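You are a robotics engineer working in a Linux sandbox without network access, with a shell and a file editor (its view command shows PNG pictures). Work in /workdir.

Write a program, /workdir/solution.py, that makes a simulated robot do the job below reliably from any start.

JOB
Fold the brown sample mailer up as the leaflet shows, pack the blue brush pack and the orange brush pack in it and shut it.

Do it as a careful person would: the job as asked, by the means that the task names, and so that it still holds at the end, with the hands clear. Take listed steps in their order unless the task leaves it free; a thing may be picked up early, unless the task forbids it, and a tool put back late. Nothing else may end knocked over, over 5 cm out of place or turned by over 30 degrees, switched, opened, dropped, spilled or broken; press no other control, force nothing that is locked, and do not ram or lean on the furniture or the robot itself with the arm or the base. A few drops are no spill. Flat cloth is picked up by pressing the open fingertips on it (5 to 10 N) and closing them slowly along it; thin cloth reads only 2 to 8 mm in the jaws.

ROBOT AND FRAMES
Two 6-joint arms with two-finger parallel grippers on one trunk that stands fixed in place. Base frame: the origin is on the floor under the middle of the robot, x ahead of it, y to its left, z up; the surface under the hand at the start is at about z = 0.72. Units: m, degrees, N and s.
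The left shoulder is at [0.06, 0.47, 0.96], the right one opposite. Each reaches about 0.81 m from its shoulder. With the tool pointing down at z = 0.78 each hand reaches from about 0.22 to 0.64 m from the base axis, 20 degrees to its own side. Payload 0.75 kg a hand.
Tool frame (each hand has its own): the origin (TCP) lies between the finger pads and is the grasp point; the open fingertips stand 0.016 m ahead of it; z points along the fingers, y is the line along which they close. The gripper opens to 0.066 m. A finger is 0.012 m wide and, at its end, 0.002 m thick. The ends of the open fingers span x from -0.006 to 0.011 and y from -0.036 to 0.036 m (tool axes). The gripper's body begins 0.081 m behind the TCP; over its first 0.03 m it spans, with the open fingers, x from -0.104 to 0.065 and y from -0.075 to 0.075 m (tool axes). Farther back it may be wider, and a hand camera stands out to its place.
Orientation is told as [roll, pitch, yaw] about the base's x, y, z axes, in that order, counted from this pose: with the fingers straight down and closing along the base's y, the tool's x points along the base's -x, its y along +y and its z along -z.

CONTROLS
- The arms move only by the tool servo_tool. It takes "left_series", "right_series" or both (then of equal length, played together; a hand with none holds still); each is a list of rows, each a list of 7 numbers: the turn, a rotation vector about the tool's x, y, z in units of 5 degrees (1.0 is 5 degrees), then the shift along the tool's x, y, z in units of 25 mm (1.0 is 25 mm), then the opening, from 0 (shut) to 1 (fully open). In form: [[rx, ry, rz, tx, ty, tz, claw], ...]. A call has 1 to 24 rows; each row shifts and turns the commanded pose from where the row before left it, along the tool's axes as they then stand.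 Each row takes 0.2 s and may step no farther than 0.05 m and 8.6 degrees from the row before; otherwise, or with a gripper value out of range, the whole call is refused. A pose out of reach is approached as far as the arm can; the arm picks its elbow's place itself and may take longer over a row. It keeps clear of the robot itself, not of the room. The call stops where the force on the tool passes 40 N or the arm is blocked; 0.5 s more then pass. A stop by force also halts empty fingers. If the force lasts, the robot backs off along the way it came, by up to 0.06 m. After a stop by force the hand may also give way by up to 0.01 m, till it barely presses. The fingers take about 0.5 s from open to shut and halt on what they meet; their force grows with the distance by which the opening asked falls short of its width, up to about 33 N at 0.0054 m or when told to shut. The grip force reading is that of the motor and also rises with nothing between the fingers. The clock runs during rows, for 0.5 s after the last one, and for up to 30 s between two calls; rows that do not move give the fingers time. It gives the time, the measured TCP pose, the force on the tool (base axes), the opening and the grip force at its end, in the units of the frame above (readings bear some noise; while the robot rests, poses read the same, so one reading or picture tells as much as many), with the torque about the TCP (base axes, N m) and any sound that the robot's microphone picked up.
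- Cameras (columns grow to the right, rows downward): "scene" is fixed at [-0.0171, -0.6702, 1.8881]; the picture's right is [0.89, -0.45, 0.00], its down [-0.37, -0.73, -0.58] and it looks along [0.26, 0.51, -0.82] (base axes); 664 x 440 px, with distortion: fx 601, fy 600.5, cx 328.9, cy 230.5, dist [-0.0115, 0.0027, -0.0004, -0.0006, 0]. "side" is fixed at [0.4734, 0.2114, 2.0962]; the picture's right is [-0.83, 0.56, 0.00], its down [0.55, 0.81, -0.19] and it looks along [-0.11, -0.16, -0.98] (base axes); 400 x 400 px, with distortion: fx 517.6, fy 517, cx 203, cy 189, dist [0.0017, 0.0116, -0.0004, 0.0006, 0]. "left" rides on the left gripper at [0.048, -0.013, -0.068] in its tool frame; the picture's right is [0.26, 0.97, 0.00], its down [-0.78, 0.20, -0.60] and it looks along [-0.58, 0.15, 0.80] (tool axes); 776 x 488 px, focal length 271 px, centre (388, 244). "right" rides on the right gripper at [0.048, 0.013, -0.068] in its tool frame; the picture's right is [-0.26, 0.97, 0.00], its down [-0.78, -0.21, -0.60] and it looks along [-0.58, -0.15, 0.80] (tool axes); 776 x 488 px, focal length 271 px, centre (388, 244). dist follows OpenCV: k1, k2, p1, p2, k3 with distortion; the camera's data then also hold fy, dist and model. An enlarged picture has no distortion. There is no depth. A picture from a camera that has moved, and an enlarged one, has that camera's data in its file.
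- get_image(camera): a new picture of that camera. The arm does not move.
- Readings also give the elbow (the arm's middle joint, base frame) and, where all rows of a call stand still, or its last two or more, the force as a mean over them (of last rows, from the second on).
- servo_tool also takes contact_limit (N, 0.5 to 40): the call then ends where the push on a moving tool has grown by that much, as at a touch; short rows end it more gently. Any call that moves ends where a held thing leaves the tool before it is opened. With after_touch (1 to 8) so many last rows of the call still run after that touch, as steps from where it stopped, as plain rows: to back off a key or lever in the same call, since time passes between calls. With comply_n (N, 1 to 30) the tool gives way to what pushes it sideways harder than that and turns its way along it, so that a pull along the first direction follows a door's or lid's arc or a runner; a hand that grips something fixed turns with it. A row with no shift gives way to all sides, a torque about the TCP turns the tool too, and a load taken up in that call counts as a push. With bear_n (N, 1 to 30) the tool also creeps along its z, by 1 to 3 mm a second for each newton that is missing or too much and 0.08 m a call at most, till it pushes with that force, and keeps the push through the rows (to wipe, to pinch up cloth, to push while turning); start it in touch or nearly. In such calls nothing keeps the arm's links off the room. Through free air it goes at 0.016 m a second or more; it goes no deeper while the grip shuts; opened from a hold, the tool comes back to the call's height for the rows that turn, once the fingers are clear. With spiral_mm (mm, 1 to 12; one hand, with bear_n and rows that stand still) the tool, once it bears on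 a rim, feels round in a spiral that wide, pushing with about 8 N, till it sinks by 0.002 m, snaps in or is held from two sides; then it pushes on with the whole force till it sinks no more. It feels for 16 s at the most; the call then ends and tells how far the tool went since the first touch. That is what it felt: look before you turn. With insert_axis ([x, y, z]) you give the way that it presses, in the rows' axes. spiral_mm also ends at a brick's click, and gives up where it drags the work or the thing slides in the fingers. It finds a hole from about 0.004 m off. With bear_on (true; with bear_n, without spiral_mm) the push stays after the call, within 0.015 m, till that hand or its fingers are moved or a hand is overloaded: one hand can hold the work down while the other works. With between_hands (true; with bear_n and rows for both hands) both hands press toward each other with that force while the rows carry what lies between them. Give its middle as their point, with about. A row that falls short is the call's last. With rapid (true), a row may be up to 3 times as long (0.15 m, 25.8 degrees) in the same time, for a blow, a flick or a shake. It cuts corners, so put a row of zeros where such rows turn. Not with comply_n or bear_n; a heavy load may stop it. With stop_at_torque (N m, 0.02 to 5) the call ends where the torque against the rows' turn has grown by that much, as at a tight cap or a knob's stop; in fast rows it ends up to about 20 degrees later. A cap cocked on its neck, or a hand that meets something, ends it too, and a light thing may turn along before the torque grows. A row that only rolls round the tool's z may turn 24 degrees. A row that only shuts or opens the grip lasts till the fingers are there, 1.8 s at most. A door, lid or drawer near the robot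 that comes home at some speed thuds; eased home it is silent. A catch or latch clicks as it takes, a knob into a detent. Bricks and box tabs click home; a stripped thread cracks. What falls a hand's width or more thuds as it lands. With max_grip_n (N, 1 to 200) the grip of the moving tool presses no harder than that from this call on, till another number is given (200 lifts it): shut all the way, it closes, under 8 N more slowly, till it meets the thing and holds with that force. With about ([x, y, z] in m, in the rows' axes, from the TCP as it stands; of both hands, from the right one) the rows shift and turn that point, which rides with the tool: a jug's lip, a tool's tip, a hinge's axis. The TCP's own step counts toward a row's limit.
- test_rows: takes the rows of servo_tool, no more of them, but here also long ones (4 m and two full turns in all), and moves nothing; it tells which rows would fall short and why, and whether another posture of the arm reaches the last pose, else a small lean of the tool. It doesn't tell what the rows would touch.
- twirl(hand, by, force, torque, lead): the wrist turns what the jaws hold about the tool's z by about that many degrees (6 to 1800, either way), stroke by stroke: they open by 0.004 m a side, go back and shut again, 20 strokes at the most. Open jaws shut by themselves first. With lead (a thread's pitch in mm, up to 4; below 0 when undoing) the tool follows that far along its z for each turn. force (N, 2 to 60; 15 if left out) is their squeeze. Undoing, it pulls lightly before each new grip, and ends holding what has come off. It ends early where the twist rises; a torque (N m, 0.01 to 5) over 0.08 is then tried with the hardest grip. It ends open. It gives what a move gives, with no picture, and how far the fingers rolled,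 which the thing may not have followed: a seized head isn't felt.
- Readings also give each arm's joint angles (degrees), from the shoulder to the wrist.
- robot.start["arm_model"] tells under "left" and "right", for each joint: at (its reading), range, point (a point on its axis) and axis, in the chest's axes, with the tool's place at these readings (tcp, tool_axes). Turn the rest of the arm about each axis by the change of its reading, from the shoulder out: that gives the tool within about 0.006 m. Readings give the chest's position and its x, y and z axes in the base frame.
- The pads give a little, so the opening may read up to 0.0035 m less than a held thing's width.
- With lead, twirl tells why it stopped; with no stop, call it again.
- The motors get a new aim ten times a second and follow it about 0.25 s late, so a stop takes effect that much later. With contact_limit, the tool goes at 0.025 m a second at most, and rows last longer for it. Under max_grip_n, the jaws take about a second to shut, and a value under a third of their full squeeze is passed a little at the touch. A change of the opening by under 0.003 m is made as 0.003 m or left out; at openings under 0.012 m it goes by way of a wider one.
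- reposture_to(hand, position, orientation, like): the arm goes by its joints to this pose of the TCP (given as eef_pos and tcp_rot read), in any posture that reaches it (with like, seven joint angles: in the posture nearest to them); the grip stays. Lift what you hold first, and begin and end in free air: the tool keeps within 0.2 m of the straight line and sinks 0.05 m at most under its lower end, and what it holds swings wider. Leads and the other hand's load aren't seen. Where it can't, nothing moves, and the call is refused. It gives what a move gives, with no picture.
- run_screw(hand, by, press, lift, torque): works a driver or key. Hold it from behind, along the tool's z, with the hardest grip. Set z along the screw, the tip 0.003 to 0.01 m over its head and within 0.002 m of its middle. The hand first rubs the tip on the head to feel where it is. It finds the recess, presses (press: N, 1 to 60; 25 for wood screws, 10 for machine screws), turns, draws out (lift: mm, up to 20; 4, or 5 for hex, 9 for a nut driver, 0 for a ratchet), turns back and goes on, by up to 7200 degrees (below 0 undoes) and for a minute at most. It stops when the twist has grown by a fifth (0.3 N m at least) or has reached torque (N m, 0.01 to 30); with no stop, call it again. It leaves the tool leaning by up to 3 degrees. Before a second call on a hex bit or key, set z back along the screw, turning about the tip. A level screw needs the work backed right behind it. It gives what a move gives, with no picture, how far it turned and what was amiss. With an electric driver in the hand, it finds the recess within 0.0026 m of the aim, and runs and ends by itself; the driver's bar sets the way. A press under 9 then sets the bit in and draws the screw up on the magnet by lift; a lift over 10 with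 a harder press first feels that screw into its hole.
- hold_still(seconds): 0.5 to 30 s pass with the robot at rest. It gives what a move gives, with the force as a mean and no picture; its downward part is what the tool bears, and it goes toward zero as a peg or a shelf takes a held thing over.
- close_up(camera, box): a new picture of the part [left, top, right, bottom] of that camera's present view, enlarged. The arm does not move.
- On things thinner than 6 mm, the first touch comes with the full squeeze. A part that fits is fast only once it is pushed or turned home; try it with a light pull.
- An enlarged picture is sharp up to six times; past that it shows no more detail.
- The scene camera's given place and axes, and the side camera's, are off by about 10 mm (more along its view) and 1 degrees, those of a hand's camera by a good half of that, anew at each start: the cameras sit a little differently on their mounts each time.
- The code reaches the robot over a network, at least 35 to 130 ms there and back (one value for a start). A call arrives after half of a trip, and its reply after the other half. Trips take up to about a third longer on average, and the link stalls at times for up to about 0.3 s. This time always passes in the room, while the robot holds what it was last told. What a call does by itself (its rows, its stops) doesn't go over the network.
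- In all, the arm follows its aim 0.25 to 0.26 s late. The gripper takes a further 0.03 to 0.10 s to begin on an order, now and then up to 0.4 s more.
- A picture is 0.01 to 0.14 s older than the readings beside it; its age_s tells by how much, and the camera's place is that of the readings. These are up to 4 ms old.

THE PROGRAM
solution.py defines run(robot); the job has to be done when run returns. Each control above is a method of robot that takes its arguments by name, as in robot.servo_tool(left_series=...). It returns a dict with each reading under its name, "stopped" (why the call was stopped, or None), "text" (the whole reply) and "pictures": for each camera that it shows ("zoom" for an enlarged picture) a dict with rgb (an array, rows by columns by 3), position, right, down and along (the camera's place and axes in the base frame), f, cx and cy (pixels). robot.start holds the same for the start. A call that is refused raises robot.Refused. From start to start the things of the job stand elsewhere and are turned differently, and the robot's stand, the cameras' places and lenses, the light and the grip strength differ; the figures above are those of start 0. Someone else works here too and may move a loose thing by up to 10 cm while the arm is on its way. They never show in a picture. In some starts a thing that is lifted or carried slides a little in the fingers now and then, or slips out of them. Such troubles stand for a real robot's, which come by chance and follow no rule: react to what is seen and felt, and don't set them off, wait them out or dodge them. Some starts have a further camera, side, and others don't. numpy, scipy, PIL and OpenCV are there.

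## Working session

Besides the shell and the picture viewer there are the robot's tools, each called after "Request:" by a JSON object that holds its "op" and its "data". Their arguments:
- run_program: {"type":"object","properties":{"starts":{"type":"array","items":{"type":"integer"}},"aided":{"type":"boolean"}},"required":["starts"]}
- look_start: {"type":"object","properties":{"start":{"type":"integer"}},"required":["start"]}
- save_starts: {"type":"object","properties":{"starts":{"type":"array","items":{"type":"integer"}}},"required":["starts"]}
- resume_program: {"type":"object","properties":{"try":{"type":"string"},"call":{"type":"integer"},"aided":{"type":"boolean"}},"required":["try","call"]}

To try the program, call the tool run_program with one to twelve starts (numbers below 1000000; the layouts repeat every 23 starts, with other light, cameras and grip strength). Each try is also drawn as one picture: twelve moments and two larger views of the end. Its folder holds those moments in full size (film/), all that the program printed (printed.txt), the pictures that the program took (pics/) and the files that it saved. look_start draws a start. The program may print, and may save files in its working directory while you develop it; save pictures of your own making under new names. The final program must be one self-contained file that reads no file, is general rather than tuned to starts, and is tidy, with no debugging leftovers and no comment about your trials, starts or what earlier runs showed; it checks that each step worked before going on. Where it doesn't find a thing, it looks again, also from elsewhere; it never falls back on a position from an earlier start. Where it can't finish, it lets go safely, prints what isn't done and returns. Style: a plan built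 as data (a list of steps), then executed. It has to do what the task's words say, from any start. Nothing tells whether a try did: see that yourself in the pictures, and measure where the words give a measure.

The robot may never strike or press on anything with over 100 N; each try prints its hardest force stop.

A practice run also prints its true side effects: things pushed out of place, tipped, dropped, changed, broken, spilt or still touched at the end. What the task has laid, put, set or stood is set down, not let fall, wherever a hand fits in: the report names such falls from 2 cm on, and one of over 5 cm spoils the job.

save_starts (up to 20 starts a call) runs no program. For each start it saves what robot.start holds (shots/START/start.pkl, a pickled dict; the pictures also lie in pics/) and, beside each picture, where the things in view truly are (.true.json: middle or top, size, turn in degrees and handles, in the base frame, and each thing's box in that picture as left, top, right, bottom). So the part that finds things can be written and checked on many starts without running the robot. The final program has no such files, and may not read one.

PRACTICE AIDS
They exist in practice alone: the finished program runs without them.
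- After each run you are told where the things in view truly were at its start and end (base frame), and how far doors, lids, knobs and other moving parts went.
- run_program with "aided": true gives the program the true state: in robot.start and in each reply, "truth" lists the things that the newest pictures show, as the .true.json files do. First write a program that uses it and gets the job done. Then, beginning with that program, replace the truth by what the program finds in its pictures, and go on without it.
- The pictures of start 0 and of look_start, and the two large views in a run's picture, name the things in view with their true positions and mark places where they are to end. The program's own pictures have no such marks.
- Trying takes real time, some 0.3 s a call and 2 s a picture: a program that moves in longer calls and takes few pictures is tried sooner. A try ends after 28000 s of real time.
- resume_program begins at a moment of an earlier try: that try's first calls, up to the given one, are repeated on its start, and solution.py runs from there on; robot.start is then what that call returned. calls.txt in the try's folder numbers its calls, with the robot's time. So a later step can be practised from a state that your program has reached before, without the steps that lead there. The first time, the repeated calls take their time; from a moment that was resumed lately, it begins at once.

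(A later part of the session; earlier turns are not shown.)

Request:
{"op": "run_program", "data": {"starts": [188,161,162,164,167,168,169,170,173,175,177,183]}}

```text
start 188: the program ran to its end; ended at 1289 s after 591 calls; force stops 0; side effects: none; picture: runs/065_start188/film.png
truly, at the start (base frame, m): brown sample mailer middle [0.432, 0.188, 0.721], turned -68.0 degrees; blue brush pack middle [0.53, -0.284, 0.733], turned 123.0 degrees; brown sample mailer inside top [0.436, 0.189, 0.723], turned -68.0 degrees; orange brush pack middle [0.597, -0.241, 0.733], turned 123.0 degrees; brown sample mailer front wall middle [0.355, 0.157, 0.721], turned to 0.0 degrees (shut 90.0, open 0.0); brown sample mailer left front ear middle [0.315, 0.262, 0.721], turned to -0.0 degrees (shut 90.0, open 0.0); brown sample mailer left outer wall middle [0.386, 0.304, 0.721], turned to -0.0 degrees (shut 90.0, open 0.0); brown sample mailer right front ear middle [0.398, 0.053, 0.721], turned to -0.0 degrees (shut 90.0, open 0.0); brown sample mailer back wall middle [0.509, 0.218, 0.721], turned to -0.0 degrees (shut 90.0, open 0.0); brown sample mailer left wall top middle [0.373, 0.336, 0.721], turned to -0.0 degrees (shut 90.0, open 0.0); brown sample mailer right outer wall middle [0.478, 0.072, 0.721], turned to -0.0 degrees (shut 90.0, open 0.0); brown sample mailer left back ear middle [0.466, 0.322, 0.721], turned to 0.0 degrees (shut 90.0, open 0.0); brown sample mailer left inner wall middle [0.36, 0.368, 0.721], turned to -0.0 degrees (shut 90.0, open 0.0); brown sample mailer right wall top middle [0.491, 0.039, 0.721], turned to -0.0 degrees (shut 90.0, open 0.0); brown sample mailer right back ear middle [0.549, 0.113, 0.721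], turned to 0.0 degrees (shut 90.0, open 0.0); brown sample mailer lid middle [0.585, 0.248, 0.721], turned to -0.0 degrees (shut 90.0, open 0.0)
truly, at the end (base frame, m): brown sample mailer middle [0.334, 0.151, 0.721], turned -84.0 degrees; blue brush pack middle [0.364, 0.154, 0.732], turned 96.0 degrees; brown sample mailer inside top [0.338, 0.151, 0.723], turned -84.0 degrees; orange brush pack middle [0.327, 0.149, 0.74], turned 96.0 degrees; brown sample mailer left wall top middle [0.324, 0.24, 0.785], turned to 80.9 degrees (shut 90.0, open 0.0); brown sample mailer lid middle [0.334, 0.151, 0.782], turned to 91.5 degrees (shut 90.0, open 0.0); brown sample mailer left lid wing middle [0.327, 0.23, 0.759], turned to 95.0 degrees (shut 90.0, open 0.0); brown sample mailer left inner wall middle [0.325, 0.237, 0.755], turned to 98.4 degrees (shut 90.0, open 0.0); brown sample mailer left outer wall middle [0.324, 0.244, 0.753], turned to 89.6 degrees (shut 90.0, open 0.0); brown sample mailer left back ear middle [0.352, 0.243, 0.751], turned to 89.5 degrees (shut 90.0, open 0.0); black sample tray middle [0.564, -0.263, 0.724], turned 33.0 degrees; brown sample mailer left front ear middle [0.295, 0.237, 0.752], turned to 89.5 degrees (shut 90.0, open 0.0); brown sample mailer back wall middle [0.384, 0.156, 0.753], turned to 91.2 degrees (shut 90.0, open 0.0); brown sample mailer front wall middle [0.282, 0.145, 0.753], turned to 89.2 degrees (shut 90.0, open 0.0); brown sample mailer tuck flap middle [0.285, 0.145, 0.752], turned to 88.1 degrees (shut 90.0, open 0.0); brown sample mailer right wall top middle [0.344, 0.061, 0.785], turned to 81.9 degrees (shut 90.0, open 0.0)
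truly, parts that move: brown sample mailer front wall turns from 90 (shut) to 0 (open) degrees: 0 at the start, 0 to 127.1 on the way, 89.2 at the end; brown sample mailer left front ear turns from 90 (shut) to 0 (open) degrees: -0 at the start, -0 to 161.3 on the way, 89.5 at the end; brown sample mailer left outer wall turns from 90 (shut) to 0 (open) degrees: -0 at the start, -2.4 to 90.7 on the way, 89.6 at the end; brown sample mailer right front ear turns from 90 (shut) to 0 (open) degrees: -0 at the start, -0.1 to 160.2 on the way, 89.5 at the end; brown sample mailer back wall turns from 90 (shut) to 0 (open) degrees: -0 at the start, -0.4 to 145.6 on the way, 91.2 at the end; brown sample mailer left wall top turns from 90 (shut) to 0 (open) degrees: -0 at the start, -0.1 to 97.1 on the way, 80.9 at the end; brown sample mailer right outer wall turns from 90 (shut) to 0 (open) degrees: -0 at the start, -2 to 90.5 on the way, 89.6 at the end; brown sample mailer left back ear turns from 90 (shut) to 0 (open) degrees: 0 at the start, -22.5 to 165.1 on the way, 89.5 at the end
find the mailer and the tray
fold the front wall up
lift a back ear
raise the back wall
crease the back wall
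bring the mailer near
turn the right back ear in
turn the left back ear in
turn the left front ear in
shift the mailer for its right side
turn the right front ear in
raise the right outer wall
draw the mailer near
raise the left outer wall
roll the left wall in
roll the right wall in
make room for packing
pack the blue brush pack
push the blue brush pack to the back
pack the orange brush pack
fold the tuck flap
fold the right wing
fold the left wing
shut the lid
The mailer is packed and shut.

start 161: the program ran to its end; ended at 1259 s after 589 calls; force stops 0; side effects: none; picture: runs/065_start161/film.png
truly, at the start (base frame, m): brown sample mailer middle [0.334, 0.086, 0.721], turned -62.0 degrees; blue brush pack middle [0.359, -0.284, 0.733], turned 58.0 degrees; brown sample mailer inside top [0.338, 0.088, 0.723], turned -62.0 degrees; orange brush pack middle [0.427, -0.327, 0.733], turned 58.0 degrees; black sample tray middle [0.393, -0.306, 0.724], turned -32.0 degrees; brown sample mailer back wall middle [0.408, 0.125, 0.721], turned to -0.0 degrees (shut 90.0, open 0.0); brown sample mailer front wall middle [0.261, 0.047, 0.721], turned to 0.0 degrees (shut 90.0, open 0.0); brown sample mailer left outer wall middle [0.276, 0.196, 0.721], turned to -0.0 degrees (shut 90.0, open 0.0); brown sample mailer right outer wall middle [0.393, -0.025, 0.721], turned to -0.0 degrees (shut 90.0, open 0.0); brown sample mailer left back ear middle [0.354, 0.224, 0.721], turned to 0.0 degrees (shut 90.0, open 0.0); brown sample mailer right back ear middle [0.459, 0.025, 0.721], turned to 0.0 degrees (shut 90.0, open 0.0); brown sample mailer left front ear middle [0.21, 0.147, 0.721], turned to -0.0 degrees (shut 90.0, open 0.0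); brown sample mailer right front ear middle [0.315, -0.052, 0.721], turned to -0.0 degrees (shut 90.0, open 0.0); brown sample mailer lid middle [0.48, 0.163, 0.721], turned to -0.0 degrees (shut 90.0, open 0.0); brown sample mailer left wall top middle [0.26, 0.227, 0.721], turned to -0.0 degrees (shut 90.0, open 0.0); brown sample mailer right wall top middle [0.409, -0.055, 0.721], turned to -0.0 degrees (shut 90.0, open 0.0)
truly, at the end (base frame, m): brown sample mailer middle [0.34, 0.148, 0.721], turned -84.0 degrees; blue brush pack middle [0.371, 0.151, 0.732], turned 96.0 degrees; brown sample mailer inside top [0.344, 0.148, 0.723], turned -84.0 degrees; orange brush pack middle [0.335, 0.148, 0.741], turned 96.0 degrees; blue work t-shirt middle [0.454, 0.6, 0.771], its own corners (two of the hem, then the upper outer ends) [[0.494, 0.682, 0.722], [0.453, 0.638, 0.721], [0.398, 0.687, 0.747], [0.438, 0.68, 0.721]], the middle of its top edge [0.441, 0.585, 0.806], 11% lying open; brown sample mailer left wall top middle [0.332, 0.237, 0.785], turned to 81.2 degrees (shut 90.0, open 0.0); brown sample mailer left back ear middle [0.36, 0.24, 0.751], turned to 89.5 degrees (shut 90.0, open 0.0); black sample tray middle [0.393, -0.306, 0.724], turned -32.0 degrees; brown sample mailer left lid wing middle [0.334, 0.227, 0.759], turned to 95.4 degrees (shut 90.0, open 0.0); brown sample mailer left outer wall middle [0.331, 0.241, 0.753], turned to 89.6 degrees (shut 90.0, open 0.0); brown sample mailer left inner wall middle [0.332, 0.234, 0.755], turned to 98.1 degrees (shut 90.0, open 0.0)
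truly, parts that move: brown sample mailer back wall turns from 90 (shut) to 0 (open) degrees: -0 at the start, -0 to 146.8 on the way, 91.2 at the end; brown sample mailer front wall turns from 90 (shut) to 0 (open) degrees: 0 at the start, 0 to 128.3 on the way, 89.2 at the end; brown sample mailer left outer wall turns from 90 (shut) to 0 (open) degrees: -0 at the start, -1.2 to 90.6 on the way, 89.6 at the end; brown sample mailer right outer wall turns from 90 (shut) to 0 (open) degrees: -0 at the start, -2.4 to 90.4 on the way, 89.6 at the end; brown sample mailer left back ear turns from 90 (shut) to 0 (open) degrees: 0 at the start, -25.3 to 163.2 on the way, 89.5 at the end; brown sample mailer right back ear turns from 90 (shut) to 0 (open) degrees: 0 at the start, -24.6 to 156.8 on the way, 89.4 at the end; brown sample mailer left front ear turns from 90 (shut) to 0 (open) degrees: -0 at the start, -0.3 to 160.1 on the way, 89.5 at the end; brown sample mailer right front ear turns from 90 (shut) to 0 (open) degrees: -0 at the start, -0.3 to 157.7 on the way, 89.4 at the end
find the mailer and the tray
fold the front wall up
lift a back ear
raise the back wall
crease the back wall
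bring the mailer near
turn the right back ear in
turn the left back ear in
turn the left front ear in
shift the mailer for its right side
turn the right front ear in
raise the right outer wall
draw the mailer near
raise the left outer wall
roll the left wall in
roll the right wall in
make room for packing
pack the blue brush pack
push the blue brush pack to the back
pack the orange brush pack
fold the tuck flap
fold the right wing
fold the left wing
shut the lid
The mailer is packed and shut.

start 162: the program ran to its end; ended at 1488 s after 698 calls; force stops 2, the hardest at 40 N; side effects: none; picture: runs/065_start162/film.png
truly, at the start (base frame, m): brown sample mailer middle [0.41, 0.248, 0.721], turned -103.0 degrees; blue brush pack middle [0.495, -0.065, 0.733], turned 14.0 degrees; brown sample mailer inside top [0.414, 0.247, 0.723], turned -103.0 degrees; orange brush pack middle [0.515, -0.143, 0.733], turned 14.0 degrees; brown sample mailer left outer wall middle [0.438, 0.37, 0.721], turned to -0.0 degrees (shut 90.0, open 0.0); brown sample mailer back wall middle [0.492, 0.23, 0.721], turned to -0.0 degrees (shut 90.0, open 0.0); brown sample mailer left back ear middle [0.514, 0.34, 0.721], turned to 0.0 degrees (shut 90.0, open 0.0); brown sample mailer left wall top middle [0.445, 0.404, 0.721], turned to -0.0 degrees (shut 90.0, open 0.0); brown sample mailer front wall middle [0.33, 0.266, 0.721], turned to 0.0 degrees (shut 90.0, open 0.0); brown sample mailer left front ear middle [0.355, 0.376, 0.721], turned to -0.0 degrees (shut 90.0, open 0.0); brown sample mailer right inner wall middle [0.368, 0.059, 0.721], turned to -0.0 degrees (shut 90.0, open 0.0); brown sample mailer left inner wall middle [0.453,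 0.437, 0.721], turned to -0.0 degrees (shut 90.0, open 0.0); brown sample mailer right wall top middle [0.375, 0.092, 0.721], turned to -0.0 degrees (shut 90.0, open 0.0); brown sample mailer left lid wing middle [0.594, 0.315, 0.721], turned to 0.0 degrees (shut 90.0, open 0.0); brown sample mailer lid middle [0.571, 0.212, 0.721], turned to -0.0 degrees (shut 90.0, open 0.0); brown sample mailer right back ear middle [0.465, 0.12, 0.721], turned to 0.0 degrees (shut 90.0, open 0.0)
truly, at the end (base frame, m): brown sample mailer middle [0.341, 0.146, 0.721], turned -80.0 degrees; blue brush pack middle [0.372, 0.147, 0.732], turned 100.0 degrees; brown sample mailer inside top [0.345, 0.147, 0.723], turned -80.0 degrees; orange brush pack middle [0.333, 0.149, 0.732], turned 99.0 degrees; brown sample mailer left wall top middle [0.326, 0.235, 0.785], turned to 81.4 degrees (shut 90.0, open 0.0); brown sample mailer left back ear middle [0.354, 0.24, 0.751], turned to 89.5 degrees (shut 90.0, open 0.0); brown sample mailer left outer wall middle [0.326, 0.238, 0.753], turned to 89.6 degrees (shut 90.0, open 0.0); brown sample mailer left inner wall middle [0.327, 0.231, 0.755], turned to 97.8 degrees (shut 90.0, open 0.0); brown sample mailer left lid wing middle [0.33, 0.225, 0.759], turned to 96.6 degrees (shut 90.0, open 0.0); brown sample mailer left front ear middle [0.297, 0.23, 0.752], turned to 89.5 degrees (shut 90.0, open 0.0); black sample tray middle [0.505, -0.105, 0.724], turned -76.0 degrees
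truly, parts that move: brown sample mailer left outer wall turns from 90 (shut) to 0 (open) degrees: -0 at the start, -2.2 to 90.5 on the way, 89.6 at the end; brown sample mailer back wall turns from 90 (shut) to 0 (open) degrees: -0 at the start, -0 to 144.8 on the way, 91.2 at the end; brown sample mailer left back ear turns from 90 (shut) to 0 (open) degrees: 0 at the start, -20.6 to 158.7 on the way, 89.5 at the end; brown sample mailer left wall top turns from 90 (shut) to 0 (open) degrees: -0 at the start, -0 to 98.1 on the way, 81.4 at the end; brown sample mailer front wall turns from 90 (shut) to 0 (open) degrees: 0 at the start, 0 to 127.6 on the way, 89.2 at the end; brown sample mailer left front ear turns from 90 (shut) to 0 (open) degrees: -0 at the start, -0 to 157.2 on the way, 89.5 at the end; brown sample mailer right inner wall turns from 90 (shut) to 0 (open) degrees: -0 at the start, -0 to 111.7 on the way, 94.5 at the end; brown sample mailer left inner wall turns from 90 (shut) to 0 (open) degrees: -0 at the start, -0.1 to 110.6 on the way, 97.8 at the end
find the mailer and the tray
fold the front wall up
  stopped: stopped in row 4 (left hand): the force on the tool passed its limit at 40 N (the readings are from after the stop); the commanded pose is now the measured one
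lift a back ear
raise the back wall
crease the back wall
bring the mailer near
  stopped: it found no way there; nothing moved
turn the right back ear in
  stopped: stopped in row 24 (right hand): the force on the tool passed its limit at 40 N (the readings are from after the stop); the commanded pose is now the measured one
turn the left back ear in
turn the left front ear in
shift the mailer for its right side
turn the right front ear in
raise the right outer wall
draw the mailer near
raise the left outer wall
roll the left wall in
roll the right wall in
make room for packing
pack the blue brush pack
push the blue brush pack to the back
  not yet
pack the orange brush pack
  not yet
fold the tuck flap
fold the right wing
fold the left wing
shut the lid
The mailer is packed and shut.

start 164: the program ran to its end; ended at 1472 s after 685 calls; force stops 1, the hardest at 40 N; side effects: none; picture: runs/065_start164/film.png
truly, at the start (base frame, m): brown sample mailer middle [0.324, 0.267, 0.721], turned -90.0 degrees; blue brush pack middle [0.422, -0.158, 0.733], turned -120.0 degrees; brown sample mailer inside top [0.328, 0.267, 0.723], turned -90.0 degrees; orange brush pack middle [0.352, -0.118, 0.733], turned -120.0 degrees; brown sample mailer back wall middle [0.408, 0.267, 0.721], turned to -0.0 degrees (shut 90.0, open 0.0); brown sample mailer left back ear middle [0.405, 0.38, 0.721], turned to 0.0 degrees (shut 90.0, open 0.0); brown sample mailer left lid wing middle [0.488, 0.373, 0.721], turned to 0.0 degrees (shut 90.0, open 0.0); brown sample mailer lid middle [0.489, 0.268, 0.721], turned to -0.0 degrees (shut 90.0, open 0.0); brown sample mailer left outer wall middle [0.324, 0.392, 0.721], turned to -0.0 degrees (shut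 90.0, open 0.0); brown sample mailer left wall top middle [0.323, 0.427, 0.721], turned to -0.0 degrees (shut 90.0, open 0.0); brown sample mailer left inner wall middle [0.323, 0.46, 0.721], turned to -0.0 degrees (shut 90.0, open 0.0); brown sample mailer right back ear middle [0.407, 0.155, 0.721], turned to 0.0 degrees (shut 90.0, open 0.0); brown sample mailer front wall middle [0.242, 0.266, 0.721], turned to 0.0 degrees (shut 90.0, open 0.0); brown sample mailer left front ear middle [0.242, 0.379, 0.721], turned to -0.0 degrees (shut 90.0, open 0.0); brown sample mailer tuck flap middle [0.567, 0.268, 0.721], turned to -0.0 degrees (shut 90.0, open 0.0); brown sample mailer right lid wing middle [0.489, 0.163, 0.721], turned to 0.0 degrees (shut 90.0, open 0.0)
truly, at the end (base frame, m): brown sample mailer middle [0.335, 0.161, 0.721], turned -83.0 degrees; blue brush pack middle [0.365, 0.165, 0.732], turned -83.0 degrees; brown sample mailer inside top [0.339, 0.162, 0.723], turned -83.0 degrees; orange brush pack middle [0.329, 0.164, 0.741], turned -83.0 degrees; brown sample mailer left wall top middle [0.324, 0.251, 0.785], turned to 82.8 degrees (shut 90.0, open 0.0); brown sample mailer left outer wall middle [0.324, 0.254, 0.753], turned to 89.6 degrees (shut 90.0, open 0.0); brown sample mailer left lid wing middle [0.327, 0.242, 0.759], turned to 93.0 degrees (shut 90.0, open 0.0); brown sample mailer left inner wall middle [0.324, 0.247, 0.755], turned to 96.5 degrees (shut 90.0, open 0.0); brown sample mailer left front ear middle [0.295, 0.247, 0.752], turned to 89.4 degrees (shut 90.0, open 0.0); brown sample mailer left back ear middle [0.352, 0.254, 0.751], turned to 89.5 degrees (shut 90.0, open 0.0); brown sample mailer lid middle [0.335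, 0.161, 0.782], turned to 91.5 degrees (shut 90.0, open 0.0); brown sample mailer front wall middle [0.284, 0.155, 0.753], turned to 89.2 degrees (shut 90.0, open 0.0); brown sample mailer tuck flap middle [0.287, 0.155, 0.752], turned to 88.1 degrees (shut 90.0, open 0.0); brown sample mailer back wall middle [0.386, 0.168, 0.753], turned to 91.2 degrees (shut 90.0, open 0.0)
truly, parts that move: brown sample mailer back wall turns from 90 (shut) to 0 (open) degrees: -0 at the start, -0 to 147.4 on the way, 91.2 at the end; brown sample mailer left back ear turns from 90 (shut) to 0 (open) degrees: 0 at the start, -26.4 to 160.2 on the way, 89.5 at the end; brown sample mailer left lid wing turns from 90 (shut) to 0 (open) degrees: 0 at the start, 0 to 162.6 on the way, 93 at the end; brown sample mailer lid turns from 90 (shut) to 0 (open) degrees: -0 at the start, -5.3 to 91.5 on the way, 91.5 at the end; brown sample mailer left outer wall turns from 90 (shut) to 0 (open) degrees: -0 at the start, -1.5 to 90.4 on the way, 89.6 at the end; brown sample mailer left wall top turns from 90 (shut) to 0 (open) degrees: -0 at the start, -0.1 to 98.7 on the way, 82.8 at the end; brown sample mailer left inner wall turns from 90 (shut) to 0 (open) degrees: -0 at the start, -0.1 to 109.6 on the way, 96.5 at the end; brown sample mailer right back ear turns from 90 (shut) to 0 (open) degrees: 0 at the start, -26.3 to 157.3 on the way, 89.5 at the end
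find the mailer and the tray
fold the front wall up
  stopped: stopped in row 3 (left hand): the force on the tool passed its limit at 40 N (the readings are from after the stop); the commanded pose is now the measured one
  not yet
lift a back ear
raise the back wall
crease the back wall
  not yet
bring the mailer near
turn the right back ear in
turn the left back ear in
turn the left front ear in
shift the mailer for its right side
turn the right front ear in
raise the right outer wall
draw the mailer near
raise the left outer wall
roll the left wall in
roll the right wall in
make room for packing
pack the blue brush pack
push the blue brush pack to the back
pack the orange brush pack
fold the tuck flap
fold the right wing
fold the left wing
shut the lid
The mailer is packed and shut.

start 167: the program ran to its end; ended at 1301 s after 573 calls; force stops 0; side effects: none; picture: runs/065_start167/film.png
truly, at the start (base frame, m): brown sample mailer middle [0.352, 0.166, 0.721], turned -126.0 degrees; blue brush pack middle [0.414, -0.196, 0.733], turned -71.0 degrees; brown sample mailer inside top [0.355, 0.164, 0.723], turned -126.0 degrees; orange brush pack middle [0.338, -0.221, 0.733], turned -71.0 degrees; brown sample mailer front wall middle [0.285, 0.215, 0.721], turned to 0.0 degrees (shut 90.0, open 0.0); brown sample mailer left outer wall middle [0.426, 0.267, 0.721], turned to -0.0 degrees (shut 90.0, open 0.0); brown sample mailer left front ear middle [0.353, 0.305, 0.721], turned to -0.0 degrees (shut 90.0, open 0.0); brown sample mailer back wall middle [0.419, 0.117, 0.721], turned to -0.0 degrees (shut 90.0, open 0.0); brown sample mailer left wall top middle [0.446, 0.295, 0.721], turned to -0.0 degrees (shut 90.0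, open 0.0); brown sample mailer left back ear middle [0.484, 0.209, 0.721], turned to 0.0 degrees (shut 90.0, open 0.0); brown sample mailer left inner wall middle [0.466, 0.323, 0.721], turned to -0.0 degrees (shut 90.0, open 0.0); brown sample mailer right front ear middle [0.22, 0.123, 0.721], turned to -0.0 degrees (shut 90.0, open 0.0); brown sample mailer right outer wall middle [0.279, 0.065, 0.721], turned to -0.0 degrees (shut 90.0, open 0.0); brown sample mailer right back ear middle [0.352, 0.027, 0.721], turned to 0.0 degrees (shut 90.0, open 0.0); brown sample mailer lid middle [0.485, 0.069, 0.721], turned to -0.0 degrees (shut 90.0, open 0.0); black sample tray middle [0.376, -0.208, 0.724], turned -161.0 degrees
truly, at the end (base frame, m): brown sample mailer middle [0.331, 0.163, 0.721], turned -85.0 degrees; blue brush pack middle [0.361, 0.167, 0.732], turned -85.0 degrees; brown sample mailer inside top [0.335, 0.163, 0.723], turned -85.0 degrees; orange brush pack middle [0.325, 0.163, 0.741], turned -85.0 degrees; brown sample mailer left wall top middle [0.322, 0.252, 0.785], turned to 80.5 degrees (shut 90.0, open 0.0); brown sample mailer lid middle [0.331, 0.163, 0.782], turned to 91.5 degrees (shut 90.0, open 0.0); brown sample mailer left lid wing middle [0.325, 0.242, 0.759], turned to 95.6 degrees (shut 90.0, open 0.0); brown sample mailer left inner wall middle [0.323, 0.249, 0.755], turned to 98.7 degrees (shut 90.0, open 0.0); brown sample mailer left outer wall middle [0.322, 0.256, 0.753], turned to 89.6 degrees (shut 90.0, open 0.0); brown sample mailer left back ear middle [0.351, 0.255, 0.751], turned to 89.5 degrees (shut 90.0, open 0.0); brown sample mailer left front ear middle [0.293, 0.249, 0.752], turned to 89.5 degrees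 (shut 90.0, open 0.0); brown sample mailer back wall middle [0.382, 0.167, 0.753], turned to 91.2 degrees (shut 90.0, open 0.0); brown sample mailer front wall middle [0.279, 0.158, 0.753], turned to 89.2 degrees (shut 90.0, open 0.0); brown sample mailer tuck flap middle [0.282, 0.158, 0.752], turned to 88.1 degrees (shut 90.0, open 0.0); brown sample mailer right wall top middle [0.34, 0.073, 0.785], turned to 82.1 degrees (shut 90.0, open 0.0); brown sample mailer right lid wing middle [0.34, 0.083, 0.759], turned to 94.7 degrees (shut 90.0, open 0.0)
truly, parts that move: brown sample mailer front wall turns from 90 (shut) to 0 (open) degrees: 0 at the start, 0 to 127.6 on the way, 89.2 at the end; brown sample mailer left outer wall turns from 90 (shut) to 0 (open) degrees: -0 at the start, -0.6 to 90.6 on the way, 89.6 at the end; brown sample mailer left front ear turns from 90 (shut) to 0 (open) degrees: -0 at the start, -0.7 to 166.3 on the way, 89.5 at the end; brown sample mailer back wall turns from 90 (shut) to 0 (open) degrees: -0 at the start, -0.1 to 146.6 on the way, 91.2 at the end; brown sample mailer left wall top turns from 90 (shut) to 0 (open) degrees: -0 at the start, -0 to 97.7 on the way, 80.5 at the end; brown sample mailer left back ear turns from 90 (shut) to 0 (open) degrees: 0 at the start, -25.1 to 161.8 on the way, 89.5 at the end; brown sample mailer left inner wall turns from 90 (shut) to 0 (open) degrees: -0 at the start, -0 to 111.1 on the way, 98.7 at the end; brown sample mailer right front ear turns from 90 (shut) to 0 (open) degrees: -0 at the start, -0 to 157.7 on the way, 89.4 at the end
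find the mailer and the tray
fold the front wall up
lift a back ear
raise the back wall
crease the back wall
bring the mailer near
turn the right back ear in
turn the left back ear in
turn the left front ear in
shift the mailer for its right side
turn the right front ear in
raise the right outer wall
draw the mailer near
raise the left outer wall
roll the left wall in
roll the right wall in
make room for packing
pack the blue brush pack
push the blue brush pack to the back
pack the orange brush pack
fold the tuck flap
fold the right wing
fold the left wing
shut the lid
The mailer is packed and shut.

start 168: the program ran to its end; ended at 2110 s after 934 calls; force stops 1, the hardest at 40 N; side effects: none; picture: runs/065_start168/film.png
truly, at the start (base frame, m): brown sample mailer middle [0.344, 0.21, 0.721], turned -101.0 degrees; blue brush pack middle [0.402, -0.204, 0.733], turned 62.0 degrees; brown sample mailer inside top [0.348, 0.209, 0.723], turned -101.0 degrees; orange brush pack middle [0.472, -0.242, 0.733], turned 62.0 degrees; brown sample mailer back wall middle [0.426, 0.194, 0.721], turned to -0.0 degrees (shut 90.0, open 0.0); brown sample mailer front wall middle [0.263, 0.225, 0.721], turned to 0.0 degrees (shut 90.0, open 0.0); brown sample mailer left outer wall middle [0.367, 0.333, 0.721], turned to -0.0 degrees (shut 90.0, open 0.0); brown sample mailer left back ear middle [0.445, 0.305, 0.721], turned to 0.0 degrees (shut 90.0, open 0.0); brown sample mailer right outer wall middle [0.321, 0.087, 0.721], turned to -0.0 degrees (shut 90.0, open 0.0); brown sample mailer right back ear middle [0.403, 0.084, 0.721], turned to 0.0 degrees (shut 90.0, open 0.0); brown sample mailer left front ear middle [0.285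, 0.335, 0.721], turned to -0.0 degrees (shut 90.0, open 0.0); brown sample mailer left wall top middle [0.374, 0.367, 0.721], turned to -0.0 degrees (shut 90.0, open 0.0); brown sample mailer lid middle [0.506, 0.179, 0.721], turned to -0.0 degrees (shut 90.0, open 0.0); brown sample mailer right front ear middle [0.243, 0.114, 0.721], turned to -0.0 degrees (shut 90.0, open 0.0); brown sample mailer right wall top middle [0.314, 0.053, 0.721], turned to -0.0 degrees (shut 90.0, open 0.0); brown sample mailer left lid wing middle [0.525, 0.282, 0.721], turned to 0.0 degrees (shut 90.0, open 0.0)
truly, at the end (base frame, m): brown sample mailer middle [0.356, 0.051, 0.721], turned -87.0 degrees; blue brush pack middle [0.402, -0.204, 0.733], turned 62.0 degrees; brown sample mailer inside top [0.36, 0.051, 0.723], turned -87.0 degrees; orange brush pack middle [0.472, -0.242, 0.733], turned 62.0 degrees; brown sample mailer right lid wing middle [0.413, -0.051, 0.831], turned to -0.3 degrees (shut 90.0, open 0.0); brown sample mailer right inner wall middle [0.365, -0.114, 0.792], turned to 0.6 degrees (shut 90.0, open 0.0); brown sample mailer tuck flap middle [0.385, 0.052, 0.905], turned to 0.5 degrees (shut 90.0, open 0.0); brown sample mailer right wall top middle [0.364, -0.09, 0.768], turned to 0.6 degrees (shut 90.0, open 0.0); black sample tray middle [0.437, -0.223, 0.724], turned -28.0 degrees; brown sample mailer lid middle [0.407, 0.054, 0.831], turned to 28.9 degrees (shut 90.0, open 0.0); brown sample mailer right back ear middle [0.397, -0.035, 0.756], turned to 94.8 degrees (shut 90.0, open 0.0); brown sample mailer right outer wall middle [0.362, -0.065, 0.744], turned to 44.2 degrees (shut 90.0, open 0.0); brown sample mailer right front ear middle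 [0.323, -0.041, 0.757], turned to 90.6 degrees (shut 90.0, open 0.0); blue work t-shirt middle [0.455, 0.703, 0.774], its own corners (two of the hem, then the upper outer ends) [[0.494, 0.782, 0.722], [0.453, 0.738, 0.721], [0.401, 0.786, 0.746], [0.437, 0.78, 0.721]], the middle of its top edge [0.447, 0.686, 0.813], 10% lying open
truly, parts that move: brown sample mailer back wall turns from 90 (shut) to 0 (open) degrees: -0 at the start, -0 to 140.9 on the way, 77.4 at the end; brown sample mailer front wall turns from 90 (shut) to 0 (open) degrees: 0 at the start, 0 to 128.2 on the way, 73.9 at the end; brown sample mailer left outer wall turns from 90 (shut) to 0 (open) degrees: -0 at the start, -0.6 to 91.1 on the way, 51.6 at the end; brown sample mailer left back ear turns from 90 (shut) to 0 (open) degrees: 0 at the start, -11.3 to 165.8 on the way, 88.1 at the end; brown sample mailer right outer wall turns from 90 (shut) to 0 (open) degrees: -0 at the start, -2.9 to 89.7 on the way, 44.2 at the end; brown sample mailer right back ear turns from 90 (shut) to 0 (open) degrees: 0 at the start, -9.7 to 164.6 on the way, 94.8 at the end; brown sample mailer left front ear turns from 90 (shut) to 0 (open) degrees: -0 at the start, -0.1 to 171.1 on the way, 90 at the end; brown sample mailer left wall top turns from 90 (shut) to 0 (open) degrees: -0 at the start, -2.3 to 65 on the way, 31.2 at the end
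find the mailer and the tray
fold the front wall up
lift a back ear
raise the back wall
crease the back wall
  not yet
  not yet
bring the mailer near
turn the right back ear in
turn the left back ear in
  stopped: the lid is not in the jaws
  stopped: the lid is not in the jaws
turn the left front ear in
  stopped: the lid is not in the jaws
  stopped: no way for the right hand
  stopped: the lid is not in the jaws
  stopped: no way for the right hand
shift the mailer for its right side
turn the right front ear in
raise the right outer wall
draw the mailer near
raise the left outer wall
roll the left wall in
  not yet
  not yet
  stopped: stopped in row 15 (left hand): the force on the tool passed its limit at 40 N (the readings are from after the stop); the commanded pose is now the measured one
  not yet
  not yet
  not yet
  not yet
  not yet
Not done: roll the left wall in; roll the right wall in; make room for packing; pack the blue brush pack; push the blue brush pack to the back; pack the orange brush pack; fold the tuck flap; fold the right wing; fold the left wing; shut the lid

start 169: the program ran to its end; ended at 1359 s after 617 calls; force stops 0; side effects: none; picture: runs/065_start169/film.png
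truly, at the start (base frame, m): brown sample mailer middle [0.464, 0.268, 0.721], turned -73.0 degrees; blue brush pack middle [0.56, -0.065, 0.733], turned -92.0 degrees; brown sample mailer inside top [0.468, 0.269, 0.723], turned -73.0 degrees; orange brush pack middle [0.48, -0.063, 0.733], turned -92.0 degrees; brown sample mailer left outer wall middle [0.428, 0.387, 0.721], turned to -0.0 degrees (shut 90.0, open 0.0); brown sample mailer left front ear middle [0.353, 0.352, 0.721], turned to -0.0 degrees (shut 90.0, open 0.0); brown sample mailer left wall top middle [0.418, 0.421, 0.721], turned to -0.0 degrees (shut 90.0, open 0.0); brown sample mailer front wall middle [0.385, 0.244, 0.721], turned to 0.0 degrees (shut 90.0, open 0.0); brown sample mailer left back ear middle [0.51, 0.399, 0.721], turned to 0.0 degrees (shut 90.0, open 0.0); brown sample mailer back wall middle [0.544, 0.292, 0.721], turned to -0.0 degrees (shut 90.0, open 0.0); brown sample mailer left inner wall middle [0.408, 0.453, 0.721], turned to -0.0 degrees (shut 90.0, open 0.0); brown sample mailer left lid wing middle [0.591, 0.416, 0.721], turned to 0.0 degrees (shut 90.0, open 0.0); black sample tray middle [0.52, -0.064, 0.724], turned 178.0 degrees; brown sample mailer lid middle [0.622, 0.315, 0.721], turned to -0.0 degrees (shut 90.0, open 0.0); brown sample mailer right front ear middle [0.419, 0.136, 0.721], turned to -0.0 degrees (shut 90.0, open 0.0); brown sample mailer right outer wall middle [0.5, 0.148, 0.721], turned to -0.0 degrees (shut 90.0, open 0.0)
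truly, at the end (base frame, m): brown sample mailer middle [0.349, 0.143, 0.721], turned -91.0 degrees; blue brush pack middle [0.379, 0.136, 0.732], turned -91.0 degrees; brown sample mailer inside top [0.353, 0.143, 0.723], turned -91.0 degrees; orange brush pack middle [0.34, 0.144, 0.74], turned -91.0 degrees; brown sample mailer left wall top middle [0.35, 0.234, 0.785], turned to 82.7 degrees (shut 90.0, open 0.0); brown sample mailer left lid wing middle [0.351, 0.223, 0.759], turned to 96.8 degrees (shut 90.0, open 0.0); brown sample mailer lid middle [0.349, 0.143, 0.782], turned to 91.5 degrees (shut 90.0, open 0.0); brown sample mailer left inner wall middle [0.35, 0.23, 0.755], turned to 96.6 degrees (shut 90.0, open 0.0); brown sample mailer left outer wall middle [0.35, 0.237, 0.753], turned to 89.6 degrees (shut 90.0, open 0.0); brown sample mailer left front ear middle [0.321, 0.234, 0.752], turned to 89.4 degrees (shut 90.0, open 0.0); brown sample mailer left back ear middle [0.378, 0.233, 0.751], turned to 89.5 degrees (shut 90.0, open 0.0); brown sample mailer front wall middle [0.297, 0.144, 0.753], turned to 89.2 degrees (shut 90.0, open 0.0); brown sample mailer tuck flap middle [0.3, 0.144, 0.752], turned to 88.1 degrees (shut 90.0, open 0.0); brown sample mailer back wall middle [0.4, 0.143, 0.753], turned to 91.2 degrees (shut 90.0, open 0.0); brown sample mailer right wall top middle [0.348, 0.053, 0.785], turned to 86.8 degrees (shut 90.0, open 0.0); brown sample mailer right lid wing middle [0.349, 0.063, 0.759], turned to 95.3 degrees (shut 90.0, open 0.0)
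truly, parts that move: brown sample mailer left outer wall turns from 90 (shut) to 0 (open) degrees: -0 at the start, -0.5 to 90.5 on the way, 89.6 at the end; brown sample mailer left front ear turns from 90 (shut) to 0 (open) degrees: -0 at the start, -0.4 to 159.8 on the way, 89.4 at the end; brown sample mailer left wall top turns from 90 (shut) to 0 (open) degrees: -0 at the start, -0.1 to 98.5 on the way, 82.7 at the end; brown sample mailer front wall turns from 90 (shut) to 0 (open) degrees: 0 at the start, 0 to 127.7 on the way, 89.2 at the end; brown sample mailer left back ear turns from 90 (shut) to 0 (open) degrees: 0 at the start, -25.2 to 161.7 on the way, 89.5 at the end; brown sample mailer back wall turns from 90 (shut) to 0 (open) degrees: -0 at the start, -0 to 146.7 on the way, 91.2 at the end; brown sample mailer left inner wall turns from 90 (shut) to 0 (open) degrees: -0 at the start, -0.1 to 110.2 on the way, 96.6 at the end; brown sample mailer left lid wing turns from 90 (shut) to 0 (open) degrees: 0 at the start, 0 to 164.7 on the way, 96.8 at the end
find the mailer and the tray
fold the front wall up
lift a back ear
raise the back wall
crease the back wall
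bring the mailer near
turn the right back ear in
turn the left back ear in
turn the left front ear in
shift the mailer for its right side
turn the right front ear in
raise the right outer wall
draw the mailer near
raise the left outer wall
roll the left wall in
roll the right wall in
make room for packing
pack the blue brush pack
  stopped: the blue brush pack has been moved
push the blue brush pack to the back
pack the orange brush pack
fold the tuck flap
fold the right wing
fold the left wing
shut the lid
The mailer is packed and shut.

start 170: the program ran to its end; ended at 1283 s after 579 calls; force stops 0; side effects: none; picture: runs/065_start170/film.png
truly, at the start (base frame, m): brown sample mailer middle [0.397, 0.228, 0.721], turned -94.0 degrees; blue brush pack middle [0.537, -0.146, 0.733], turned -131.0 degrees; brown sample mailer inside top [0.401, 0.228, 0.723], turned -94.0 degrees; orange brush pack middle [0.477, -0.094, 0.733], turned -131.0 degrees; brown sample mailer right inner wall middle [0.384, 0.035, 0.721], turned to -0.0 degrees (shut 90.0, open 0.0); brown sample mailer front wall middle [0.314, 0.233, 0.721], turned to 0.0 degrees (shut 90.0, open 0.0); black sample tray middle [0.507, -0.12, 0.724], turned 139.0 degrees; brown sample mailer left front ear middle [0.323, 0.346, 0.721], turned to -0.0 degrees (shut 90.0, open 0.0); brown sample mailer right wall top middle [0.386, 0.069, 0.721], turned to -0.0 degrees (shut 90.0, open 0.0); brown sample mailer left outer wall middle [0.405, 0.353, 0.721], turned to -0.0 degrees (shut 90.0, open 0.0); brown sample mailer right front ear middle [0.308, 0.121, 0.721], turned to -0.0 degrees (shut 90.0, open 0.0); brown sample mailer back wall middle [0.48, 0.223,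 0.721], turned to -0.0 degrees (shut 90.0, open 0.0); brown sample mailer left wall top middle [0.407, 0.388, 0.721], turned to -0.0 degrees (shut 90.0, open 0.0); brown sample mailer right outer wall middle [0.389, 0.103, 0.721], turned to -0.0 degrees (shut 90.0, open 0.0); brown sample mailer left back ear middle [0.485, 0.335, 0.721], turned to 0.0 degrees (shut 90.0, open 0.0); brown sample mailer left inner wall middle [0.409, 0.421, 0.721], turned to -0.0 degrees (shut 90.0, open 0.0)
truly, at the end (base frame, m): brown sample mailer middle [0.34, 0.148, 0.721], turned -83.0 degrees; blue brush pack middle [0.37, 0.15, 0.732], turned -83.0 degrees; brown sample mailer inside top [0.344, 0.149, 0.723], turned -83.0 degrees
truly, parts that move: brown sample mailer right inner wall turns from 90 (shut) to 0 (open) degrees: -0 at the start, -0 to 110.5 on the way, 96.1 at the end; brown sample mailer front wall turns from 90 (shut) to 0 (open) degrees: 0 at the start, 0 to 125.5 on the way, 89.2 at the end; brown sample mailer left front ear turns from 90 (shut) to 0 (open) degrees: -0 at the start, -0.1 to 160.7 on the way, 89.4 at the end; brown sample mailer right wall top turns from 90 (shut) to 0 (open) degrees: -0 at the start, -0.4 to 98.8 on the way, 83.2 at the end; brown sample mailer left outer wall turns from 90 (shut) to 0 (open) degrees: -0 at the start, -1.5 to 90.5 on the way, 89.6 at the end; brown sample mailer right front ear turns from 90 (shut) to 0 (open) degrees: -0 at the start, -0 to 155.3 on the way, 89.4 at the end; brown sample mailer back wall turns from 90 (shut) to 0 (open) degrees: -0 at the start, -0 to 147.6 on the way, 91.2 at the end; brown sample mailer left wall top turns from 90 (shut) to 0 (open) degrees: -0 at the start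, -0 to 98.6 on the way, 82.4 at the end
find the mailer and the tray
fold the front wall up
lift a back ear
raise the back wall
crease the back wall
bring the mailer near
turn the right back ear in
turn the left back ear in
turn the left front ear in
shift the mailer for its right side
turn the right front ear in
raise the right outer wall
draw the mailer near
raise the left outer wall
roll the left wall in
roll the right wall in
make room for packing
pack the blue brush pack
push the blue brush pack to the back
pack the orange brush pack
fold the tuck flap
fold the right wing
fold the left wing
shut the lid
The mailer is packed and shut.

start 173: the program ran to its end; ended at 1299 s after 591 calls; force stops 0; side effects: none; picture: runs/065_start173/film.png
truly, at the start (base frame, m): brown sample mailer middle [0.359, 0.101, 0.721], turned -59.0 degrees; blue brush pack middle [0.473, -0.228, 0.733], turned -70.0 degrees; brown sample mailer inside top [0.362, 0.103, 0.723], turned -59.0 degrees; orange brush pack middle [0.398, -0.256, 0.733], turned -70.0 degrees; brown sample mailer back wall middle [0.43, 0.143, 0.721], turned to -0.0 degrees (shut 90.0, open 0.0); brown sample mailer left back ear middle [0.371, 0.239, 0.721], turned to 0.0 degrees (shut 90.0, open 0.0); brown sample mailer left outer wall middle [0.295, 0.208, 0.721], turned to -0.0 degrees (shut 90.0, open 0.0); brown sample mailer lid middle [0.5, 0.185, 0.721], turned to -0.0 degrees (shut 90.0, open 0.0); black sample tray middle [0.435, -0.242, 0.724], turned -160.0 degrees; brown sample mailer front wall middle [0.288, 0.058, 0.721], turned to 0.0 degrees (shut 90.0, open 0.0); brown sample mailer left lid wing middle [0.446, 0.275, 0.721], turned to 0.0 degrees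 (shut 90.0, open 0.0); brown sample mailer left wall top middle [0.277, 0.238, 0.721], turned to -0.0 degrees (shut 90.0, open 0.0); brown sample mailer right back ear middle [0.487, 0.046, 0.721], turned to 0.0 degrees (shut 90.0, open 0.0); brown sample mailer left front ear middle [0.231, 0.155, 0.721], turned to -0.0 degrees (shut 90.0, open 0.0); brown sample mailer right inner wall middle [0.459, -0.066, 0.721], turned to -0.0 degrees (shut 90.0, open 0.0); brown sample mailer right outer wall middle [0.423, -0.007, 0.721], turned to -0.0 degrees (shut 90.0, open 0.0)
truly, at the end (base frame, m): brown sample mailer middle [0.326, 0.154, 0.721], turned -86.0 degrees; blue brush pack middle [0.356, 0.156, 0.732], turned -86.0 degrees; brown sample mailer inside top [0.33, 0.154, 0.723], turned -86.0 degrees; orange brush pack middle [0.321, 0.154, 0.741], turned -86.0 degrees; brown sample mailer left wall top middle [0.32, 0.244, 0.785], turned to 83.1 degrees (shut 90.0, open 0.0); brown sample mailer left back ear middle [0.348, 0.246, 0.751], turned to 89.5 degrees (shut 90.0, open 0.0); brown sample mailer left lid wing middle [0.322, 0.234, 0.759], turned to 94.6 degrees (shut 90.0, open 0.0); brown sample mailer left outer wall middle [0.32, 0.247, 0.753], turned to 89.6 degrees (shut 90.0, open 0.0); brown sample mailer left inner wall middle [0.32, 0.24, 0.755], turned to 96.2 degrees (shut 90.0, open 0.0); brown sample mailer left front ear middle [0.291, 0.242, 0.752], turned to 89.4 degrees (shut 90.0, open 0.0); brown sample mailer lid middle [0.327, 0.154, 0.782], turned to 91.5 degrees (shut 90.0, open 0.0); brown sample mailer back wall middle [0.377, 0.158, 0.753], turned to 91.2 degrees (shut 90.0, open 0.0); brown sample mailer tuck flap middle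 [0.277, 0.151, 0.752], turned to 88.1 degrees (shut 90.0, open 0.0); brown sample mailer front wall middle [0.274, 0.15, 0.753], turned to 89.2 degrees (shut 90.0, open 0.0); blue work t-shirt middle [0.455, 0.653, 0.774], its own corners (two of the hem, then the upper outer ends) [[0.494, 0.732, 0.722], [0.453, 0.688, 0.721], [0.401, 0.737, 0.746], [0.437, 0.73, 0.721]], the middle of its top edge [0.447, 0.636, 0.813], 10% lying open; black sample tray middle [0.435, -0.242, 0.724], turned -160.0 degrees
truly, parts that move: brown sample mailer back wall turns from 90 (shut) to 0 (open) degrees: -0 at the start, -0 to 147.4 on the way, 91.2 at the end; brown sample mailer left back ear turns from 90 (shut) to 0 (open) degrees: 0 at the start, -27.7 to 162.8 on the way, 89.5 at the end; brown sample mailer left outer wall turns from 90 (shut) to 0 (open) degrees: -0 at the start, -0.4 to 90.5 on the way, 89.6 at the end; brown sample mailer lid turns from 90 (shut) to 0 (open) degrees: -0 at the start, -6.3 to 91.5 on the way, 91.5 at the end; brown sample mailer front wall turns from 90 (shut) to 0 (open) degrees: 0 at the start, 0 to 127.8 on the way, 89.2 at the end; brown sample mailer left lid wing turns from 90 (shut) to 0 (open) degrees: 0 at the start, 0 to 161.8 on the way, 94.6 at the end; brown sample mailer left wall top turns from 90 (shut) to 0 (open) degrees: -0 at the start, -0.1 to 98.4 on the way, 83.1 at the end; brown sample mailer right back ear turns from 90 (shut) to 0 (open) degrees: 0 at the start, -26.9 to 159.4 on the way, 89.4 at the end
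find the mailer and the tray
fold the front wall up
lift a back ear
raise the back wall
crease the back wall
bring the mailer near
turn the right back ear in
turn the left back ear in
turn the left front ear in
shift the mailer for its right side
turn the right front ear in
raise the right outer wall
draw the mailer near
raise the left outer wall
roll the left wall in
roll the right wall in
make room for packing
pack the blue brush pack
push the blue brush pack to the back
pack the orange brush pack
fold the tuck flap
fold the right wing
fold the left wing
shut the lid
The mailer is packed and shut.

start 175: the program ran to its end; ended at 1323 s after 610 calls; force stops 0; side effects: none; picture: runs/065_start175/film.png
truly, at the start (base frame, m): brown sample mailer middle [0.408, 0.193, 0.721], turned -89.0 degrees; blue brush pack middle [0.574, -0.223, 0.733], turned -167.0 degrees; brown sample mailer inside top [0.412, 0.193, 0.723], turned -89.0 degrees; orange brush pack middle [0.556, -0.145, 0.733], turned -167.0 degrees; brown sample mailer front wall middle [0.326, 0.191, 0.721], turned to 0.0 degrees (shut 90.0, open 0.0); brown sample mailer left front ear middle [0.324, 0.303, 0.721], turned to -0.0 degrees (shut 90.0, open 0.0); brown sample mailer left outer wall middle [0.405, 0.318, 0.721], turned to -0.0 degrees (shut 90.0, open 0.0); brown sample mailer back wall middle [0.491, 0.195, 0.721], turned to -0.0 degrees (shut 90.0, open 0.0); brown sample mailer left wall top middle [0.404, 0.352, 0.721], turned to -0.0 degrees (shut 90.0, open 0.0); brown sample mailer right front ear middle [0.329, 0.078, 0.721], turned to -0.0 degrees (shut 90.0, open 0.0); brown sample mailer left back ear middle [0.487, 0.307, 0.721], turned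 to 0.0 degrees (shut 90.0, open 0.0); brown sample mailer right outer wall middle [0.411, 0.068, 0.721], turned to -0.0 degrees (shut 90.0, open 0.0); brown sample mailer left inner wall middle [0.403, 0.386, 0.721], turned to -0.0 degrees (shut 90.0, open 0.0); brown sample mailer right back ear middle [0.492, 0.082, 0.721], turned to 0.0 degrees (shut 90.0, open 0.0); brown sample mailer right wall top middle [0.412, 0.033, 0.721], turned to -0.0 degrees (shut 90.0, open 0.0); brown sample mailer lid middle [0.573, 0.197, 0.721], turned to -0.0 degrees (shut 90.0, open 0.0)
truly, at the end (base frame, m): brown sample mailer middle [0.342, 0.15, 0.721], turned -84.0 degrees; blue brush pack middle [0.372, 0.155, 0.732], turned -84.0 degrees; brown sample mailer inside top [0.346, 0.15, 0.723], turned -84.0 degrees; orange brush pack middle [0.336, 0.145, 0.741], turned -84.0 degrees
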